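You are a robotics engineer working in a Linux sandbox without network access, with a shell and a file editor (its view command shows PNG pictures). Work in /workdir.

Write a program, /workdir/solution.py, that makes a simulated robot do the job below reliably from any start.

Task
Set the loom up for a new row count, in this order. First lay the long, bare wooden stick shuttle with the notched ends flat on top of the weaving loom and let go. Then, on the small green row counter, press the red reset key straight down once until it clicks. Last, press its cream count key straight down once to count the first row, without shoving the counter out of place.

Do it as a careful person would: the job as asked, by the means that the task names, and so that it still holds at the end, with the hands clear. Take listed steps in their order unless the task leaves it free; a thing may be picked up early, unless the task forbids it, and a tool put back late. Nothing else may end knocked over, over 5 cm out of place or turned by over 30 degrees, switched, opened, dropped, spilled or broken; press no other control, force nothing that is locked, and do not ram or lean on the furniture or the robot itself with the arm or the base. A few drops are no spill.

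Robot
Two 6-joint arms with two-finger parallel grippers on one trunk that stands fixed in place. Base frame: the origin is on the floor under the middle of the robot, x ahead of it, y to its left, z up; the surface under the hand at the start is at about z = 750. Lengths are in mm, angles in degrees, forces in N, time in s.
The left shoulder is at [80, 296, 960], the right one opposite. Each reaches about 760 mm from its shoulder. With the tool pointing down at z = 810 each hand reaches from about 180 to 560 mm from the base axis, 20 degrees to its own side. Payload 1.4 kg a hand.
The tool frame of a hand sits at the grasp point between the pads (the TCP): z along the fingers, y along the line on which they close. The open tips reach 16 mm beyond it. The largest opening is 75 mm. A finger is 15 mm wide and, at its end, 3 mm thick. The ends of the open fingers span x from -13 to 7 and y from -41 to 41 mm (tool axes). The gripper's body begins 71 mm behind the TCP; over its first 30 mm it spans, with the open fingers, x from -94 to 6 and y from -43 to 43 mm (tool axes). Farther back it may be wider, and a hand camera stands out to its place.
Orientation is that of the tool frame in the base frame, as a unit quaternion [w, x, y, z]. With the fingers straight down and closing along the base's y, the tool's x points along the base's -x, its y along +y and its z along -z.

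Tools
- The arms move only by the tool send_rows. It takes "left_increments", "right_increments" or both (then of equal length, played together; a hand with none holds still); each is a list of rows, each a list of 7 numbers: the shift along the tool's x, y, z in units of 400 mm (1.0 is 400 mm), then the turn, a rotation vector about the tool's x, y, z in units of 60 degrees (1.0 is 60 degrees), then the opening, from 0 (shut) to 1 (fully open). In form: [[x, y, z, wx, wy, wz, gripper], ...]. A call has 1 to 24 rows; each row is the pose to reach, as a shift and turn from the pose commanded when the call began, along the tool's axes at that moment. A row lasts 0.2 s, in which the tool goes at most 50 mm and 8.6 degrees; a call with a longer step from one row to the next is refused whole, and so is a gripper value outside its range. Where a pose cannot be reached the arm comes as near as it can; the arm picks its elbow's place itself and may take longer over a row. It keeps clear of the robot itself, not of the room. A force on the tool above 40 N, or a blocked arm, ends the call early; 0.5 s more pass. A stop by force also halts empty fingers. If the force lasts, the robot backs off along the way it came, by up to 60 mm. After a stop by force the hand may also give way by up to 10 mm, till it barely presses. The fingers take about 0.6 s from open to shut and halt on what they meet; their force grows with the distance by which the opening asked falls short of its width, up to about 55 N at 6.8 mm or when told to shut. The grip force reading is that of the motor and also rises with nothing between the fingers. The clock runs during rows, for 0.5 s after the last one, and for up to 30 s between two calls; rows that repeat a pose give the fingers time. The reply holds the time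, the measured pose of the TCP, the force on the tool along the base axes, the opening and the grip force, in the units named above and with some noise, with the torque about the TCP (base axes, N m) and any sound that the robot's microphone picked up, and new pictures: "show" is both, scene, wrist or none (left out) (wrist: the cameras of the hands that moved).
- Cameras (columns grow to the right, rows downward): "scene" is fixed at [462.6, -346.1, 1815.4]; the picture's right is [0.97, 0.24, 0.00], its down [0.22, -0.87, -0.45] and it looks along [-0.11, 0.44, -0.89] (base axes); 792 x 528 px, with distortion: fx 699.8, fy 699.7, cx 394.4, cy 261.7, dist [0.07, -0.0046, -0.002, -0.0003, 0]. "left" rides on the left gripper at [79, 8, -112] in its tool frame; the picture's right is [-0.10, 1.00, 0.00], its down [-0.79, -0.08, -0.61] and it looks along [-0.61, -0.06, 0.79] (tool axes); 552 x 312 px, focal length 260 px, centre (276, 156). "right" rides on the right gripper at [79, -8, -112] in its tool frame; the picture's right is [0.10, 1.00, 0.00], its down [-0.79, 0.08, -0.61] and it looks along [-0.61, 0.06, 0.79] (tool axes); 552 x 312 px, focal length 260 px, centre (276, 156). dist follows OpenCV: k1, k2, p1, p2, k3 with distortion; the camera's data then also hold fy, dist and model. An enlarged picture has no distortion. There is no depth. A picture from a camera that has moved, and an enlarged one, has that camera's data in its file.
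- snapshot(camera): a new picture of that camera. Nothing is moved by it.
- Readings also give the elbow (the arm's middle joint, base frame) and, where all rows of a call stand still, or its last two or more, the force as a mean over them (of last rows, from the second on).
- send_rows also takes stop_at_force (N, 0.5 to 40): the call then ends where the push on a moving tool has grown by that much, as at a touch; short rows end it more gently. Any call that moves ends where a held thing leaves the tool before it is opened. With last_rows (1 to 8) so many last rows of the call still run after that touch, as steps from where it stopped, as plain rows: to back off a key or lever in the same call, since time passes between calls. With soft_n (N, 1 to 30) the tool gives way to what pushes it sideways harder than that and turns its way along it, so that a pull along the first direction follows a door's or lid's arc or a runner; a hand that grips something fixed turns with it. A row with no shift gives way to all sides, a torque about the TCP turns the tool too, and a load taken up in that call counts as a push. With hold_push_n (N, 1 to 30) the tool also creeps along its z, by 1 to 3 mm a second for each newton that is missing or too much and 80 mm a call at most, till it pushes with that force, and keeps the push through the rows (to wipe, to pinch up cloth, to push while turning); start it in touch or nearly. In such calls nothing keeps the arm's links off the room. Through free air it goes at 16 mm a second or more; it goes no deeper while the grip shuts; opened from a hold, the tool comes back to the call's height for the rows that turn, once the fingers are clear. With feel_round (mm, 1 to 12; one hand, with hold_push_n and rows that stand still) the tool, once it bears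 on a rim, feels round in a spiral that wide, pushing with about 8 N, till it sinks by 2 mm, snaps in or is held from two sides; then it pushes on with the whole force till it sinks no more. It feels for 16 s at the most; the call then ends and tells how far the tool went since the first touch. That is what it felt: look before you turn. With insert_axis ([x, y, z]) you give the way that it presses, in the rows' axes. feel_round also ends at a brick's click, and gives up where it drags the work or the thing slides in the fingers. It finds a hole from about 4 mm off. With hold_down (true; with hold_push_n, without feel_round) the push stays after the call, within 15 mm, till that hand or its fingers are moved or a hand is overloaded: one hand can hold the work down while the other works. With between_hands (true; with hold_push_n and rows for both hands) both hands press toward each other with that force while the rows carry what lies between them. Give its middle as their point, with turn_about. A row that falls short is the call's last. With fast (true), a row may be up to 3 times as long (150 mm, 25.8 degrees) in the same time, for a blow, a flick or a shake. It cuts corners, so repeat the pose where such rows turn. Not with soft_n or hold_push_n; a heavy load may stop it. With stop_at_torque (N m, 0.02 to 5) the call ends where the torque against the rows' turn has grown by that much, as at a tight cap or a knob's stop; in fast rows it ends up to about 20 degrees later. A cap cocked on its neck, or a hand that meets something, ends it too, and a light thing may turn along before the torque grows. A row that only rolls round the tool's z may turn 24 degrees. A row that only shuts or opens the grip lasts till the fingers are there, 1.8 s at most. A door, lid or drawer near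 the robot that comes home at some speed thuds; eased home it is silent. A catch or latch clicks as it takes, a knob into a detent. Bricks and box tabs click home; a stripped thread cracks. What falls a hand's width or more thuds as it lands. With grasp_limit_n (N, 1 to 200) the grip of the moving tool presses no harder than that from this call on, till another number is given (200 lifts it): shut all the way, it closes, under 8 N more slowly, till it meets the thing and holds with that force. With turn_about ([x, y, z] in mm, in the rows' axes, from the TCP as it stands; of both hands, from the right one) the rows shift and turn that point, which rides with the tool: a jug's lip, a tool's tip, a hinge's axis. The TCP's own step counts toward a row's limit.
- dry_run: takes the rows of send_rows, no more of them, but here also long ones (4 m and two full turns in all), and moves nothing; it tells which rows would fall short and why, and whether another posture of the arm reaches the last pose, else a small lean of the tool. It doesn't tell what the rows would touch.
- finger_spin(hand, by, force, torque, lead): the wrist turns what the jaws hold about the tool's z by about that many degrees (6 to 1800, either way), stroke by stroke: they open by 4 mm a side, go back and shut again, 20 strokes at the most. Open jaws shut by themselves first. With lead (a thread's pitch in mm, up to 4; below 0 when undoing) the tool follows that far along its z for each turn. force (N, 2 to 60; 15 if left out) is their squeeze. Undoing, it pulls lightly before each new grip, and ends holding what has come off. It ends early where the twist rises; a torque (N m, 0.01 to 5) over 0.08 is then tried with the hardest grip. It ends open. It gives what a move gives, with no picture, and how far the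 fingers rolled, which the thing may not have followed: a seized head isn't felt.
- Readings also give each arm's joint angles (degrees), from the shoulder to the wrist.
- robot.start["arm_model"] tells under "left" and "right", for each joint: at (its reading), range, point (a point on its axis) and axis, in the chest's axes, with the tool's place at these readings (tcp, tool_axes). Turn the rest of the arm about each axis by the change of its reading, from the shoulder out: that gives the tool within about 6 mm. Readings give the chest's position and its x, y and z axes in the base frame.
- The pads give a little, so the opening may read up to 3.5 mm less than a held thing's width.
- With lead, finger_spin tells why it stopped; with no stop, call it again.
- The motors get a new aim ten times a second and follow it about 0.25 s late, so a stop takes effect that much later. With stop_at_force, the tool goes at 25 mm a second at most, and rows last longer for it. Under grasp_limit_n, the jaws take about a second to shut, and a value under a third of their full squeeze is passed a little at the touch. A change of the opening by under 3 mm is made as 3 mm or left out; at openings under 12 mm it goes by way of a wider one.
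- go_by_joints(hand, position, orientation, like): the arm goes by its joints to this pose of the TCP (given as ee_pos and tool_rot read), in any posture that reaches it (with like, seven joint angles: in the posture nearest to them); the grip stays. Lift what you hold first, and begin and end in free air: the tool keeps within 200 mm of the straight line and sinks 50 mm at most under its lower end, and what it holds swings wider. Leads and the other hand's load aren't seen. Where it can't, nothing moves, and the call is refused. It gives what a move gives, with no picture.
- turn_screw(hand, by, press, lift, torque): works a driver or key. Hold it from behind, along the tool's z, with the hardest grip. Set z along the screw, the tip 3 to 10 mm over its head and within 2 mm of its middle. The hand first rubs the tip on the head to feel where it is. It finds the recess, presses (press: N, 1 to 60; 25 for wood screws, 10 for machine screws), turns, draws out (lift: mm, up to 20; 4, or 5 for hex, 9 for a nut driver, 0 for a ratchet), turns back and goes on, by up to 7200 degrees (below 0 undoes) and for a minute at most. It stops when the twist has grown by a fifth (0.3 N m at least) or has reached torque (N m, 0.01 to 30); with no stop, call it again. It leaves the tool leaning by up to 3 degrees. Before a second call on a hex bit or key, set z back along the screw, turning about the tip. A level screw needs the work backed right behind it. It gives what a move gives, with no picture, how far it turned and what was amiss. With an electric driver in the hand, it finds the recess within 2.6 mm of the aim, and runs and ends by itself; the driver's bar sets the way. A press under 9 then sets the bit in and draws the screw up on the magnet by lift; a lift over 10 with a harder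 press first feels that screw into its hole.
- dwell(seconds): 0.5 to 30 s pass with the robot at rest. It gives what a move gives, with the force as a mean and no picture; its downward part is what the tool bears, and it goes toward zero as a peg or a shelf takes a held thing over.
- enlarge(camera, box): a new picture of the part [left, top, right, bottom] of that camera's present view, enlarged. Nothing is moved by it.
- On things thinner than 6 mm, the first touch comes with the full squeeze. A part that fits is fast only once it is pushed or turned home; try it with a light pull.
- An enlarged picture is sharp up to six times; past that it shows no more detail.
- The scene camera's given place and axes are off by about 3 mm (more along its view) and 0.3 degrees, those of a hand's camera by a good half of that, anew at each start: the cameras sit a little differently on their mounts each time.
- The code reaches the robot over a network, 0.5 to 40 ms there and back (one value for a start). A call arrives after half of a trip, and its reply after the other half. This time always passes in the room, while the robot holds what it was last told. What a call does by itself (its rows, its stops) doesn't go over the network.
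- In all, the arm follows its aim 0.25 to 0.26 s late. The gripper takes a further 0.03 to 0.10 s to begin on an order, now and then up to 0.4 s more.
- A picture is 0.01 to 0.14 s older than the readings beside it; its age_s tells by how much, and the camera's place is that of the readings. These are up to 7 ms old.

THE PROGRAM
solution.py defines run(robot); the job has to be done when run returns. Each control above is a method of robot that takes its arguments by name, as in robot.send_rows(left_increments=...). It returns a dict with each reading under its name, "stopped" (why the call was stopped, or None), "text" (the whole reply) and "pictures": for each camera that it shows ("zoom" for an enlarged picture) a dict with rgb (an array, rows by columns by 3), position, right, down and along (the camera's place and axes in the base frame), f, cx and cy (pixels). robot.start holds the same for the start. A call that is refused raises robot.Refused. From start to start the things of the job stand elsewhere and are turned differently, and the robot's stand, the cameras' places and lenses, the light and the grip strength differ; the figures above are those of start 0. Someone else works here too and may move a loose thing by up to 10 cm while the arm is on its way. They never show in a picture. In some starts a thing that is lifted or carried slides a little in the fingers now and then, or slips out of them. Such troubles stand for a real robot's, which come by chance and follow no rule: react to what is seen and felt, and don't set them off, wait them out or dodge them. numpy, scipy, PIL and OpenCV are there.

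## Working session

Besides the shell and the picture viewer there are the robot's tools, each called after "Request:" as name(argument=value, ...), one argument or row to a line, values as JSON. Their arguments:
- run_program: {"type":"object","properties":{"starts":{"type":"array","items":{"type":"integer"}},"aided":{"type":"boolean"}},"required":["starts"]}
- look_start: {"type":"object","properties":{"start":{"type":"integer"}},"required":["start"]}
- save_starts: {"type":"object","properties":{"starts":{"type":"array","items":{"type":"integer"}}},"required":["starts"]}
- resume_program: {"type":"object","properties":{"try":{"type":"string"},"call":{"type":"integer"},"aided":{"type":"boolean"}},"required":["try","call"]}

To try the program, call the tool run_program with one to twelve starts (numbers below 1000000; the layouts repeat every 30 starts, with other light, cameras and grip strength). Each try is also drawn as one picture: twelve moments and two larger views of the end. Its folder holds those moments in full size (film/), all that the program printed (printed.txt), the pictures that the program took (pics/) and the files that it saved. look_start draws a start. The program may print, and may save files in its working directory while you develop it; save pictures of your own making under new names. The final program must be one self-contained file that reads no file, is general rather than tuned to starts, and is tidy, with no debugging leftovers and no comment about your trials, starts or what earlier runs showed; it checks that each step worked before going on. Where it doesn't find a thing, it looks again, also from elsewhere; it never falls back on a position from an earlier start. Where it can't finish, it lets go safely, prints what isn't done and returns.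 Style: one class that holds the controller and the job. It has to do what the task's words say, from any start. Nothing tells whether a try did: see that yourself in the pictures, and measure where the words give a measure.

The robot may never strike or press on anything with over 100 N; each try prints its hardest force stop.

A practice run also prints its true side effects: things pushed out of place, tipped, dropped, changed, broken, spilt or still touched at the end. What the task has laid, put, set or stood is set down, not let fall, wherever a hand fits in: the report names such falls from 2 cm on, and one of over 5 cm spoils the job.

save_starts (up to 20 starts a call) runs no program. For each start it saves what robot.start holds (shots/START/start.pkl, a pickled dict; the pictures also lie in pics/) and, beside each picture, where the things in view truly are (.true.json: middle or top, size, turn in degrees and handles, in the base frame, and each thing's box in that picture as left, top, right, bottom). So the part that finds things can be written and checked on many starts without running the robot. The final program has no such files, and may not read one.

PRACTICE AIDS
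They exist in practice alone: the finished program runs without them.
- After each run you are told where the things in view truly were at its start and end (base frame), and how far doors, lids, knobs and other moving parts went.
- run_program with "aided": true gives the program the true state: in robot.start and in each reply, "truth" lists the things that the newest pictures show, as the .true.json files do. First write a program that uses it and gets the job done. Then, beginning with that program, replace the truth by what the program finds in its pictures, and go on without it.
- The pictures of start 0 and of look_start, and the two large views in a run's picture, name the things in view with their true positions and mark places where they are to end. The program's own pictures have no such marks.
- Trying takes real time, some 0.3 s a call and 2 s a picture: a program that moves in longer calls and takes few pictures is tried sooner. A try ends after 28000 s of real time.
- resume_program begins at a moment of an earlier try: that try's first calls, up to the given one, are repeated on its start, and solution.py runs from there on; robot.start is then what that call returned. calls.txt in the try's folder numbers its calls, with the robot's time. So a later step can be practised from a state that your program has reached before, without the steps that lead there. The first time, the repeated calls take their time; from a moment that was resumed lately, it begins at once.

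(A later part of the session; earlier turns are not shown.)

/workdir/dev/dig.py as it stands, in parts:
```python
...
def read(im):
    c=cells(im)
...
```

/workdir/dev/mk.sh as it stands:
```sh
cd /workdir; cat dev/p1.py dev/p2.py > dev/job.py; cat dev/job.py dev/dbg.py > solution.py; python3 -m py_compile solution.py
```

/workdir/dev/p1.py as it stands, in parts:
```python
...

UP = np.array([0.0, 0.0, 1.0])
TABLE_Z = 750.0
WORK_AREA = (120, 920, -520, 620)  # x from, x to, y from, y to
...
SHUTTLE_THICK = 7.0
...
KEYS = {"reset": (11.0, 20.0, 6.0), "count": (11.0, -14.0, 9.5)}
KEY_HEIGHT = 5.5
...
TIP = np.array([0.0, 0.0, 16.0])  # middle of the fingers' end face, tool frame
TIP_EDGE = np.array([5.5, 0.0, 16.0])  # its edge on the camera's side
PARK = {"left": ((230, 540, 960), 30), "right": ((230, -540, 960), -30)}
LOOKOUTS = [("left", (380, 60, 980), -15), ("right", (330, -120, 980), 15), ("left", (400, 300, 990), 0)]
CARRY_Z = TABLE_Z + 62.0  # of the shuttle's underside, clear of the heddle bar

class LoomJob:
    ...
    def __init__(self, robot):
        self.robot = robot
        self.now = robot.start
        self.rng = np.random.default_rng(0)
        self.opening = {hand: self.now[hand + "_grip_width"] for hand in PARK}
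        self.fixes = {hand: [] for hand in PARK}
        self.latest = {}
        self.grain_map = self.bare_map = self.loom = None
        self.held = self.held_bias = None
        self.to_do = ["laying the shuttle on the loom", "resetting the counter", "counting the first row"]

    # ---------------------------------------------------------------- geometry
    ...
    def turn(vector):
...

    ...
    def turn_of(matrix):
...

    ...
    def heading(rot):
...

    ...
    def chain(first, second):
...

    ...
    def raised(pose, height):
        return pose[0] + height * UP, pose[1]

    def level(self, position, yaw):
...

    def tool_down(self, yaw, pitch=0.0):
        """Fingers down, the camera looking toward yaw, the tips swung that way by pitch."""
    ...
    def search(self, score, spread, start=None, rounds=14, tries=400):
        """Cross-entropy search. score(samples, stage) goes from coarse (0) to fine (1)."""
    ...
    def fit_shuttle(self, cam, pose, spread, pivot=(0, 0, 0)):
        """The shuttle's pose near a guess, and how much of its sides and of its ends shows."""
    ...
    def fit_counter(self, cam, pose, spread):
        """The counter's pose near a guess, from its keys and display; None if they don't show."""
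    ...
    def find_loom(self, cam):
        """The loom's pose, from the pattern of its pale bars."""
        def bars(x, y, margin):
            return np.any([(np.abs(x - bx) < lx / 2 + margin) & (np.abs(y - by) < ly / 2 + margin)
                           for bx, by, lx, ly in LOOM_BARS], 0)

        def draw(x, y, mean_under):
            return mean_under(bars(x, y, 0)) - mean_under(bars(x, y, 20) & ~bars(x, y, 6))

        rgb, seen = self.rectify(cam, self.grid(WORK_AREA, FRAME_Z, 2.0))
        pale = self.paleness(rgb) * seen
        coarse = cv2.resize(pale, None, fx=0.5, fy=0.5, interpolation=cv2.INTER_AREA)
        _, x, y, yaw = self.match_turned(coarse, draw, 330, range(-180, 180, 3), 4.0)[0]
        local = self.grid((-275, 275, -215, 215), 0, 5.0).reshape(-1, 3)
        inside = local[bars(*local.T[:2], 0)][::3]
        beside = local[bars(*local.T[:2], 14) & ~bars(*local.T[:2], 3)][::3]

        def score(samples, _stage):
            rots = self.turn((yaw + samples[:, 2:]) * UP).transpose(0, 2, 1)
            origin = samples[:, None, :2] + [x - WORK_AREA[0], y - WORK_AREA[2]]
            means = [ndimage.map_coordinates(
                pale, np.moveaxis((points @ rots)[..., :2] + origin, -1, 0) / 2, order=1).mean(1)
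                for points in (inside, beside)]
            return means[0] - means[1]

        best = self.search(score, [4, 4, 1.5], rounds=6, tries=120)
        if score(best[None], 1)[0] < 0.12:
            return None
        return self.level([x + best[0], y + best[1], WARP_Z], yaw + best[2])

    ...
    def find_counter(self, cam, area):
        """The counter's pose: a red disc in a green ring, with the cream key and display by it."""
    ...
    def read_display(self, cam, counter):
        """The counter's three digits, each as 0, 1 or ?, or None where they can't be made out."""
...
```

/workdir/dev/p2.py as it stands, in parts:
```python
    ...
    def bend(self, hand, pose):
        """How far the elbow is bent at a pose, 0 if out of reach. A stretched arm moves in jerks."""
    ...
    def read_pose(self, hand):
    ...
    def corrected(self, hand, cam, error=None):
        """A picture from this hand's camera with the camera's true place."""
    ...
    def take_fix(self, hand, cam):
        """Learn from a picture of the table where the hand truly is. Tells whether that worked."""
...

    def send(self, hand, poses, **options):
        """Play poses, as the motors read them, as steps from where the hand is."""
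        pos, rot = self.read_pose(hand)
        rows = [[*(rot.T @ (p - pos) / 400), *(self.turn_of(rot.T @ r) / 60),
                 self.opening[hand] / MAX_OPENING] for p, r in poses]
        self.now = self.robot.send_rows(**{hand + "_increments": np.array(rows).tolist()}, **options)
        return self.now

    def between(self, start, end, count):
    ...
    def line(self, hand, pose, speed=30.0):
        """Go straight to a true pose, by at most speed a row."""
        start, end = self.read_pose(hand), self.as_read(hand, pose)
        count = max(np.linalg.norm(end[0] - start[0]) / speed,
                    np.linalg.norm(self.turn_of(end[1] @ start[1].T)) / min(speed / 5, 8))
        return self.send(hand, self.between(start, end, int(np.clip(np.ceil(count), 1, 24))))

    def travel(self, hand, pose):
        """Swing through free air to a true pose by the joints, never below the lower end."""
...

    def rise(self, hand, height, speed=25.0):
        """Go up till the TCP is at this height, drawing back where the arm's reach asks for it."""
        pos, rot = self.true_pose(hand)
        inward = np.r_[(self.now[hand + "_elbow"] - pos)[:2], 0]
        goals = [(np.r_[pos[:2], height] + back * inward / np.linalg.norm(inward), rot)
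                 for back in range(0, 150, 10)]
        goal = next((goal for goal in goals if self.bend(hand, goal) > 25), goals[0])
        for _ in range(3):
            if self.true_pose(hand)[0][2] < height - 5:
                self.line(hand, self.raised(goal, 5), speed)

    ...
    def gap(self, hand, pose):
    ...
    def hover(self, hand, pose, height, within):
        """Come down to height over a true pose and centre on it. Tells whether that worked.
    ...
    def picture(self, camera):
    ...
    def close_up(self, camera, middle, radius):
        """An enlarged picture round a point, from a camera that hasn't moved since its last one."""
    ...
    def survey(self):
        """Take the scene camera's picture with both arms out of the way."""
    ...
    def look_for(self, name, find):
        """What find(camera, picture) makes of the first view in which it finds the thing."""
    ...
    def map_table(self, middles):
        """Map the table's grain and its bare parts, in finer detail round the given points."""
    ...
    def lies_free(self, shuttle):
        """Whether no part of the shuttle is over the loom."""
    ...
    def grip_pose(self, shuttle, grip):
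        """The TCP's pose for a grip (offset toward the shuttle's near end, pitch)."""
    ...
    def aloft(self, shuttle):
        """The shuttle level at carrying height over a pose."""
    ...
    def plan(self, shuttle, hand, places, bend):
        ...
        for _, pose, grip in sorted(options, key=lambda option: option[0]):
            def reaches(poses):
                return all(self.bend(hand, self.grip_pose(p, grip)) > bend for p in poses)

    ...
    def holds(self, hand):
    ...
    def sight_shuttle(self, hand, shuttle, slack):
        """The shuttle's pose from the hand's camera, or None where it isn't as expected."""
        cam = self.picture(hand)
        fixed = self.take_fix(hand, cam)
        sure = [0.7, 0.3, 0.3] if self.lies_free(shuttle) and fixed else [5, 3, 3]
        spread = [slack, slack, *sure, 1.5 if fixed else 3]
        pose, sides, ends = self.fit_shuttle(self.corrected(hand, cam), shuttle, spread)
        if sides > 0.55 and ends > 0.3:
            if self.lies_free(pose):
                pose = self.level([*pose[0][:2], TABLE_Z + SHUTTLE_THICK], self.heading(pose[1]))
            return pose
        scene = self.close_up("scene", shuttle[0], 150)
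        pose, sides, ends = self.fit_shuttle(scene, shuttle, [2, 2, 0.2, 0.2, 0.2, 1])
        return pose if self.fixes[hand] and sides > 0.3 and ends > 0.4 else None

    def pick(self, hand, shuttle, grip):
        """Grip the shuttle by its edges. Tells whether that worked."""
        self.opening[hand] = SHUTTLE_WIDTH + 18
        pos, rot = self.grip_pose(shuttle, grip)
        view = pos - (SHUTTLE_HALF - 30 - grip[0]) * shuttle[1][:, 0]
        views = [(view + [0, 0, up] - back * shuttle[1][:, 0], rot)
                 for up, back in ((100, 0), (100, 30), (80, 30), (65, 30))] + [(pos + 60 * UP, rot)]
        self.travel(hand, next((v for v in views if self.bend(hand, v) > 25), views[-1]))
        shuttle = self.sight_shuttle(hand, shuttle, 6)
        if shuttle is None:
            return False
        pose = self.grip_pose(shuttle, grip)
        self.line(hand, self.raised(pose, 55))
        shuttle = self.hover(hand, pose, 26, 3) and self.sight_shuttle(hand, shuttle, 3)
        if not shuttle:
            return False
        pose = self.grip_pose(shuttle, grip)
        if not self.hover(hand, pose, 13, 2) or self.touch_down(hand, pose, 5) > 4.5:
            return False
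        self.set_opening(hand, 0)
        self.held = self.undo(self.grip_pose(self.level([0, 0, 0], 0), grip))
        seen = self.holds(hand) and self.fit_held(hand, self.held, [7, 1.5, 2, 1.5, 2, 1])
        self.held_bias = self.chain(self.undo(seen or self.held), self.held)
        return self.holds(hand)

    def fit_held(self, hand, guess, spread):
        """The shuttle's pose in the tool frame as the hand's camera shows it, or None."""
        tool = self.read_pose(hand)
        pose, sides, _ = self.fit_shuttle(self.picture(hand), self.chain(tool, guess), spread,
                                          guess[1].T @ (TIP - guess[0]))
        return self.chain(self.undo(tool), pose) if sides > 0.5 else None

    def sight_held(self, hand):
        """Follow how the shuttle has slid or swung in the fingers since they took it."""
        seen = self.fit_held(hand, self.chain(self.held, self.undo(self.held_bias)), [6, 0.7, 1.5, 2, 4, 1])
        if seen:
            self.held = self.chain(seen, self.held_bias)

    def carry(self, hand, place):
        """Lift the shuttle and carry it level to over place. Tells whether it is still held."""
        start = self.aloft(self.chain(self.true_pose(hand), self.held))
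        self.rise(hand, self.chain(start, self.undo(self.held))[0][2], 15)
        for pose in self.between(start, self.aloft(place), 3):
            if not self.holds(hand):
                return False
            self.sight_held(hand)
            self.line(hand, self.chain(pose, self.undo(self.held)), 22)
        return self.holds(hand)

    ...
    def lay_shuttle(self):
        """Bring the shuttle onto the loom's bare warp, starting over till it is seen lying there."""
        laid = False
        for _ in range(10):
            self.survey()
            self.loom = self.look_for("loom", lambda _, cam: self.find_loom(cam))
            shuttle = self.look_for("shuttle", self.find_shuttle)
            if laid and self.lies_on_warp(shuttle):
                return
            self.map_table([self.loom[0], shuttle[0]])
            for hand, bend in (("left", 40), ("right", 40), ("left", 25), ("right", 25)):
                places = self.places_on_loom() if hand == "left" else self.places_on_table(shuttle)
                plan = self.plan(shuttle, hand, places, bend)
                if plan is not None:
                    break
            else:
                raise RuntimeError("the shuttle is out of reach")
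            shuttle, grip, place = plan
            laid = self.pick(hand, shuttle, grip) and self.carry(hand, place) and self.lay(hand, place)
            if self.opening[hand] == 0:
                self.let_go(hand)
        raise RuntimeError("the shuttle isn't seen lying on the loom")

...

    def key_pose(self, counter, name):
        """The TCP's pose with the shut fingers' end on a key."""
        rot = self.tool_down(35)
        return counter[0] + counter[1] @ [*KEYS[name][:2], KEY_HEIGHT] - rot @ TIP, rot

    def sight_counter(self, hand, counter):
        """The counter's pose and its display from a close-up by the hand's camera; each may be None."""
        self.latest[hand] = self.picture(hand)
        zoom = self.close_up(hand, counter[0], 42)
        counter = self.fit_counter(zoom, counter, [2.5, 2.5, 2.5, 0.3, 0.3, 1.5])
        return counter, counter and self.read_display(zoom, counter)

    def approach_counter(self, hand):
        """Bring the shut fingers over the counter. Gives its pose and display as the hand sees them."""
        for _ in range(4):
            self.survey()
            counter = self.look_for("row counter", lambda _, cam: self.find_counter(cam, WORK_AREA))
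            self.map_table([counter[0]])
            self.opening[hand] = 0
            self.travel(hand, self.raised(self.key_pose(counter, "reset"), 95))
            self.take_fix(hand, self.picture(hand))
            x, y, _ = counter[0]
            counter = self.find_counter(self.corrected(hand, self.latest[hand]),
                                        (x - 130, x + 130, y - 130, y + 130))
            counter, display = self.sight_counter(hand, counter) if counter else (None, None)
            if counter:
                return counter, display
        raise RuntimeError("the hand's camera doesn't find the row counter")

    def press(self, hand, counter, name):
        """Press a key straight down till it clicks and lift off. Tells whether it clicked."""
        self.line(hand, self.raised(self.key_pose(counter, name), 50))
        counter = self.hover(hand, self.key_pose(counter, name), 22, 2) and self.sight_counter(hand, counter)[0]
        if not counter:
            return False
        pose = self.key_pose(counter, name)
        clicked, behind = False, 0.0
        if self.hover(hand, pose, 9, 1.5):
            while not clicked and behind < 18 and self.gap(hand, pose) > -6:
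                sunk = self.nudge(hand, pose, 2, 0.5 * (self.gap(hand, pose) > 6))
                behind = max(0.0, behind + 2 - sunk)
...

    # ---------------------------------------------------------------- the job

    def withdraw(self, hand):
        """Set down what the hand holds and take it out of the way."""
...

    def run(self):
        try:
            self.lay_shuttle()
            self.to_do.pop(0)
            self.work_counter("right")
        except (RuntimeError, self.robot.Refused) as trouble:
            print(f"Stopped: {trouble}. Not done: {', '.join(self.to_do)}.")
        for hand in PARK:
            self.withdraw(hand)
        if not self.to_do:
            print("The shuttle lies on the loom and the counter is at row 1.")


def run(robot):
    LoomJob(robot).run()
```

View /workdir/dev/v.png

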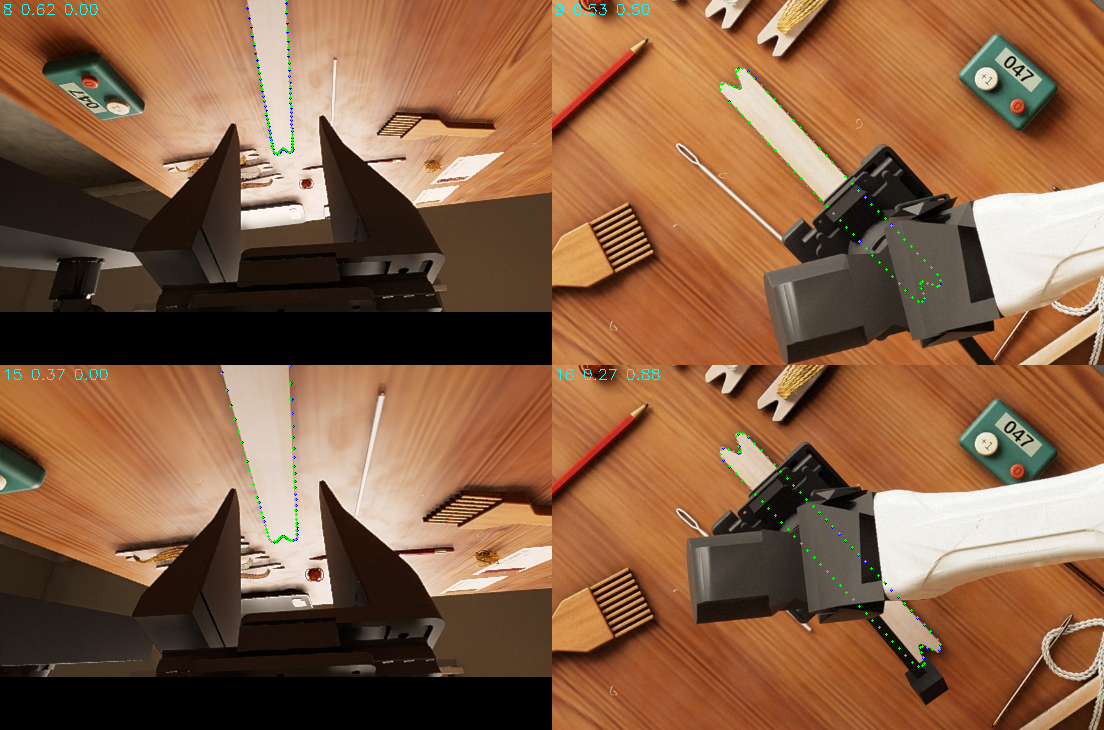

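```bash
cd /workdir && cat > dev/sum.py <<'E'
import sys,glob,re
for d in sorted(glob.glob(f'/workdir/runs/{sys.argv[1]}')):
    print('==',d[14:]); tr=''; out=[]
    for l in open(d+'/trace.txt'):
        l=l.rstrip()
        m=re.search(r'(snapshot|enlarge) \w+ \[\((.*)\)\]',l)
        if m: tr=m.group(2).replace('.0','').replace(',','')
        if l.startswith('plan') and 'None' not in l: out.append('\n plan '+re.sub(r'\.\d|, -?0\.0, -?0\.0','',l[9:l.rindex('[')]))
        elif l.startswith('   held'): out.append('\n   '+l[8:].replace(',','')+' true '+tr)
        elif re.match('(pick|carry|lay|press|lies_on_warp|touch_down) ',l): out.append(l.split()[0]+'='+l.split('->')[1].split()[0])
        elif re.match('(hover|take_fix|sight_shuttle|find_shuttle|find_loom|find_counter) .*-> (False|None)',l): out.append(l.split()[0]+'!')
        elif l.startswith('    #') and re.search(r"w\d+\.\d +(\S*[a-z]|\[.(?!left_mean))",l) and 'mean force' not in l: out.append('<'+l.split()[0]+l[re.search(r"w\d+\.\d",l).start():][:70].replace("['heard: click']",'click')+'>')
        elif l.startswith('sight_counter'): out.append(l.split()[-2][:-1])
        elif 'Error' in l or 'File' in l: out.append('\n'+l)
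    print(' '.join(out))
E
python3 dev/sum.py '010_start[026]*' | grep -v "^ plan (\[44[56], -8" | cut -c1-330
```

```text
== 010_start0

 plan (([571, -30, 757] R[0]) (35 30) ([516, 300, 778] R[75]))  sight_shuttle! pick=False <#16w46.0  ["left hand out of reach, approached as far as the arm can: row> <#17w46.0  ["left hand out of reach, approached as far as the arm can: row> 
 plan (([612, 11, 757] R[-4, -0, 0]) (65 25) ([516, 300, 778] R[75]))  touch_down=-2.23 pick=True 
   ([-56.3 -0.2 36.3] R[-179.9 -24.8 179.2]) true [616 9 837] 175 1 
   ([-53.5 1.5 36.6] R[180.0 -24.8 177.9]) true [568 111 794] -159 3 
   ([-53.7 1.1 35.1] R[-179.8 -24.4 177.6]) true [556 205 822] -132 1 carry=True 
   ([-52.8 1.4 34.8] R[-179.9 -24.3 178.2]) true [511 308 813] -104 3 
   ([-53.1 1.5 34.7] R[-179.9 -24.5 178.0]) true [514 307 792] -105 3 touch_down=-0.26 lay=True lies_on_warp=True None 0?? <#90w0.0  click> press=True 000 000 <#111w0.0  click> press=True 00?
== 010_start2

 plan (([540, 21, 757] R[-8]) (0 25) ([577, 303, 778] R[75]))  touch_down=-0.27 pick=True 
   ([-12.2 -0.3 18.4] R[-179.8 -26.4 178.5]) true [535 16 819] 172 0 
   ([-13.8 0.8 19.7] R[-179.9 -26.4 177.3]) true [532 98 819] -161 2 
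   ([-11.3 1.7 18.6] R[-179.9 -26.5 175.3]) true [551 185 829] -132 4 carry=True 
   ([-16.9 2.2 21.4] R[-179.8 -27.1 175.0]) true [572 275 819] -104 6 
   ([-18.6 1.8 23.4] R[-179.7 -26.9 176.2]) true [571 275 796] -104 7 touch_down=-1.99 lay=True lies_on_warp=True 0?? 0?? <#73w0.0  click> <#74w0.0  click> press=True 000 000 <#94w0.0  click> <#95w0.0  click> press=True 00?
== 010_start22

 plan (([632, -58, 757] R[-2]) (65 25) ([380, 20, 757] R[-15]))  sight_shuttle! pick=False 
 plan (([582, -15, 757] R[-1]) (35 30) ([566, 247, 778] R[75]))  touch_down=-1.14 pick=True 
   ([-27.7 -0.3 27.7] R[-179.9 -30.0 179.6]) true [586 -13 817] -1 0 
   ([-28.1 0.0 28.6] R[179.6 -29.7 179.8]) true [583 68 822] 24 1 
   ([-28.3 0.6 29.0] R[-179.5 -29.4 179.9]) true [570 163 815] 50 1 carry=True 
   ([-28.3 1.9 29.5] R[-179.9 -30.1 178.5]) true [570 249 829] 76 3 
   ([-28.3 1.9 29.5] R[-179.9 -30.1 178.5]) true [569 252 795] 76 1 touch_down=-3.24 lay=True lies_on_warp=True 0?? 0?? <#90w0.0  click> press=True 000 000 <#109w0.0  click> press=True 001
== 010_start27

 plan (([554, -37, 757] R[17]) (80 30) ([521, 256, 778] R[75]))  sight_shuttle! pick=False <#15w46.0  ["left hand out of reach, approached as far as the arm can: row> <#16w46.0  ["left hand out of reach, approached as far as the arm can: row> <#17w46.0  ["left hand out of reach, approached as far as the arm can: row> 
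 plan (([494, -62, 757] R[17]) (35 30) ([521, 256, 778] R[75]))  touch_down=2.17 pick=True <#42w26.2  ["left hand out of reach, approached as far as the arm can: row> 
   ([-31.9 -0.4 30.7] R[179.9 -30.1 179.6]) true [493 -69 817] 17 0 
   ([-26.7 -0.1 28.6] R[-179.9 -30.4 179.9]) true [476 45 792] 36 4 
   ([-29.0 -1.4 27.6] R[-179.9 -30.1 179.7]) true [503 144 805] 56 4 carry=True 
   ([-33.1 -1.5 31.6] R[-179.9 -30.3 179.3]) true [518 244 813] 77 1 
   ([-32.5 -1.7 31.9] R[179.7 -29.8 -179.6]) true [520 237 790] 77 2 touch_down=-1.29 lay=True lies_on_warp=True 0?? 0?? <#91w0.0  click> press=True 000 000 <#110w0.0  click> press=True 001
== 010_start28

 plan (([446, -85, 757] R[-95]) (0 25) ([515, 297, 778] R[75]))  sight_shuttle! pick=False 
 plan (([446, -85, 757] R[-95]) (0 25) ([515, 297, 778] R[75]))  sight_shuttle! pick=False 
 plan (([446, -85, 757] R[-95]) (0 25) ([516, 296, 778] R[75]))  sight_shuttle! pick=False 
 plan (([446, -85, 757] R[-95]) (0 25) ([516, 296, 778] R[75]))  sight_shuttle! pick=False 
 plan (([446, -85, 757] R[-95]) (0 25) ([515, 297, 778] R[75]))  sight_shuttle! pick=False 
 plan (([446, -85, 757] R[-95]) (0 25) ([515, 297, 778] R[75]))  sight_shuttle! pick=False 
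 plan (([446, -85, 757] R[-95]) (0 25) ([515, 296, 778] R[75]))  sight_shuttle! pick=False 
 plan (([446, -85, 757] R[-95]) (0 25) ([516, 296, 778] R[75]))  sight_shuttle! pick=False 
 plan (([446, -85, 757] R[-95]) (0 25) ([515, 296, 778] R[75]))  sight_shuttle! pick=False 
 plan (([446, -85, 757] R[-95]) (0 25) ([515, 296, 778] R[75]))  sight_shuttle! pick=False
== 010_start6

 plan (([420, -50, 757] R[10]) (0 10) ([473, 251, 778] R[75]))  sight_shuttle! pick=False 
 plan (([477, -76, 757] R[11]) (50 25) ([473, 251, 778] R[75]))  touch_down=-0.05 pick=True 
   ([-43.3 -0.1 29.9] R[179.8 -24.8 -179.2]) true [474 -77 821] 11 0 
   ([-42.7 0.4 29.8] R[180.0 -25.1 -178.2]) true [470 27 814] 32 0 
   ([-47.1 3.1 30.3] R[177.3 -22.9 -177.4]) true [469 136 815] 54 2 carry=True 
   ([-44.2 0.4 31.1] R[-180.0 -25.5 -179.4]) true [472 239 817] 73 2 
   ([-42.8 0.2 30.9] R[179.8 -25.0 178.6]) true [472 243 794] 76 1 touch_down=-4.76 lay=True lies_on_warp=True None 0?? <#90w0.0  click> <#91w0.0  click> press=True 000 000 <#110w0.0  click> press=True 001
```

```bash
cd /workdir/dev && python3 - <<'E'
s=open('p1.py').read()
s=s.replace("CARRY_Z = TABLE_Z + 62.0","CARRY_Z = TABLE_Z + 76.0")
s=s.replace('''        self.held = self.held_bias = None
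''','''        self.held = None  # the shuttle's pose in the tool frame
        self.clicks = 0
''')
s=s.replace('''        self.to_do = ["laying the shuttle on the loom", "resetting the counter", "counting the first row"]
''','''        self.steps_done = 0
''')
s=s.replace('''UP = np.array''','''STEPS = ["laying the shuttle on the loom", "resetting the counter", "counting the first row"]

UP = np.array''',1)
open('p1.py','w').write(s)
s=open('p2.py').read()
def rep(a,b,new):
    global s
    i=s.index(a); k=s.index(b,i); s=s[:i]+new+s[k:]
s=s.replace('''**options)
        return self.now
''','''**options)
        self.clicks += str(self.now.get("heard")).count("click")
''')
s=s.replace('''    def send(self, hand, poses, **options):''','''    def send(self, hand, poses):''').replace('''.tolist()}, **options)''','''.tolist()})''')
s=s.replace("        return self.send(hand, self.between(start, end","        self.send(hand, self.between(start, end")
s=s.replace('''    def rise(self, hand''','''    def outward(self, hand):
        """The level direction from the elbow to the hand."""
        way = np.r_[(self.read_pose(hand)[0] - self.now[hand + "_elbow"])[:2], 0]
        return way / np.linalg.norm(way)

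    def rise(self, hand''')
rep('''        inward = np.r_''','''        goal = next(''','''        goals = [(np.r_[pos[:2], height] - back * self.outward(hand), rot) for back in range(0, 150, 10)]
''')
rep('''            def reaches(poses):''','''        return None
''','''            def reaches(least, poses):
                return all(self.bend(hand, self.grip_pose(p, grip)) > least for p in poses)

            if reaches(bend, [pose]) and reaches(bend - 10, [self.aloft(pose)]):
                for place in places:
                    way = self.between(self.aloft(pose), self.aloft(place), 5)
                    if reaches(bend, [place]) and reaches(bend - 10, way):
                        return pose, grip, place
''')
s=s.replace('(("left", 40), ("right", 40), ("left", 25), ("right", 25))','(("left", 46), ("right", 46), ("left", 30), ("right", 30))')
rep('''        if sides > 0.55 and ends > 0.3:''','''    def pick(''','''        if sides < 0.55 or ends < 0.3:
            pose, sides, ends = self.fit_shuttle(self.close_up("scene", shuttle[0], 150), shuttle,
                                                 [2, 2, 0.2, 0.2, 0.2, 1])
            if not self.fixes[hand] or sides < 0.12 or ends < 0.35:
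                return None
        if self.lies_free(pose):
            return self.level([*pose[0][:2], TABLE_Z + SHUTTLE_THICK], self.heading(pose[1]))
        return pose

''')
s=s.replace('''"""The shuttle's pose from the hand's camera, or None where it isn't as expected."""''','''"""The shuttle's pose from the hand's camera, else the scene's; None if it isn't as expected."""''')
rep('''        seen = self.holds(hand) and self.fit_held''','''    def carry(''','''        return self.holds(hand)

    def sight_held(self, hand):
        """Follow a swing of the shuttle between the fingers, as the hand's camera shows it."""
        expected = self.chain(self.read_pose(hand), self.held)
        pivot = self.held[1].T @ (TIP - self.held[0])
        pose, sides, _ = self.fit_shuttle(self.picture(hand), expected, [8, 1, 1.2, 0.5, 6, 0.7], pivot)
        swing = self.turn_of(expected[1].T @ pose[1])[1]
        if sides > 0.55 and abs(swing) > 5:
            rot = self.turn([0, swing, 0])
            self.held = self.chain(self.held, (pivot - rot @ pivot, rot))

''')
rep('''    def key_pose(''','''    # ---------------------------------------------------------------- the job''','''    def key_pose(self, counter, name):
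        """The TCP's pose with the shut fingers on a key: on an edge, as their flat end chatters."""
        rot = self.tool_down(35, 9)
        top = counter[0] + counter[1] @ [*KEYS[name][:2], KEY_HEIGHT]
        return top - rot @ (0.4 * TIP + 0.6 * TIP_EDGE), rot

    def view_pose(self, counter, height):
        """A pose from which the hand's camera sees the whole counter."""
        pos, rot = self.key_pose(counter, "count")
        return pos + height * UP + 0.4 * (height - 40) * rot[:, 0], rot

    def sight_counter(self, hand, counter):
        """The counter's pose and its display from a close-up by the hand's camera; each may be None."""
        self.picture(hand)
        zoom = self.close_up(hand, counter[0], 45)
        counter = self.fit_counter(zoom, counter, [2.5, 2.5, 2.5, 0.3, 0.3, 1.5])
        return counter, counter and self.read_display(zoom, counter)

    def approach_counter(self, hand):
        """Bring the shut fingers over the counter. Gives its pose and display as the hand sees them."""
        for height in (85, 110, 70, 95):
            self.survey()
            counter = self.look_for("row counter", lambda _, cam: self.find_counter(cam, WORK_AREA))
            self.map_table([counter[0]])
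            self.opening[hand] = 0
            self.travel(hand, self.view_pose(counter, height))
            self.take_fix(hand, self.picture(hand))
            x, y, _ = counter[0]
            counter = self.find_counter(self.corrected(hand, self.latest[hand]),
                                        (x - 130, x + 130, y - 130, y + 130))
            counter, display = self.sight_counter(hand, counter) if counter else (None, None)
            if counter:
                return counter, display
        raise RuntimeError("the hand's camera doesn't find the row counter")

    def check_counter(self, hand, counter, wanted):
        """The counter's pose and display; unless that reads as wanted, from a second look too."""
        self.line(hand, self.view_pose(counter, 50))
        counter, display = self.sight_counter(hand, counter)
        if display == wanted:
            return counter, display
        counter, second = self.approach_counter(hand)
        return counter, second or display

    def press(self, hand, counter, name):
        """Press a key straight down in one steady stroke and lift off. Tells whether it clicked."""
        clicks = self.clicks
        self.line(hand, self.raised(self.key_pose(counter, name), 50))
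        over_key = self.hover(hand, self.key_pose(counter, name), 24, 2)
        counter = over_key and self.sight_counter(hand, counter)[0]
        if counter and self.hover(hand, self.key_pose(counter, name), 8, 1.5):
            for depth in (self.gap(hand, self.key_pose(counter, name)) + 8, 6, 6):
                if self.clicks == clicks and not self.now["stopped"]:
                    start = self.read_pose(hand)
                    self.send(hand, self.between(start, self.raised(start, -depth), round(depth / 2)))
        # As the joints' friction turns round, the hand would drag inward: lift off a little outward.
        pos, rot = self.read_pose(hand)
        self.send(hand, [(pos + height * UP + 7 * self.outward(hand), rot) for height in (48, 60)])
        return self.clicks > clicks

    def work_counter(self, hand):
        """Reset the counter and count one row, going by the clicks and by its display."""
        counter, display = self.approach_counter(hand)
        for _ in range(8):
            name, wanted = (("reset", "000"), ("count", "001"))[self.steps_done - 1]
            before, clicked = display, self.press(hand, counter, name)
            counter, display = self.check_counter(hand, counter, wanted)
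            if (clicked and display in (wanted, None)) or display == wanted != before:
                self.steps_done += 1
                if self.steps_done == len(STEPS):
                    return
            elif name == "count" and display not in ("000", None):
                print("The counter skipped a row and is set afresh.")
                self.steps_done = 1
        raise RuntimeError("the counter doesn't follow its keys")

''')
rep('''    def run(self):''','''

def run(robot)''','''    def run(self):
        try:
            self.lay_shuttle()
            self.steps_done = 1
            self.work_counter("right")
            print("The shuttle lies on the loom and the counter is at row 1.")
        except (RuntimeError, self.robot.Refused) as trouble:
            print(f"Stopped: {trouble}. Not done: {', '.join(STEPS[self.steps_done:])}.")
        for hand in PARK:
            self.withdraw(hand)
''')
open('p2.py','w').write(s)
E
sh mk.sh
```

```text
(no output)
```

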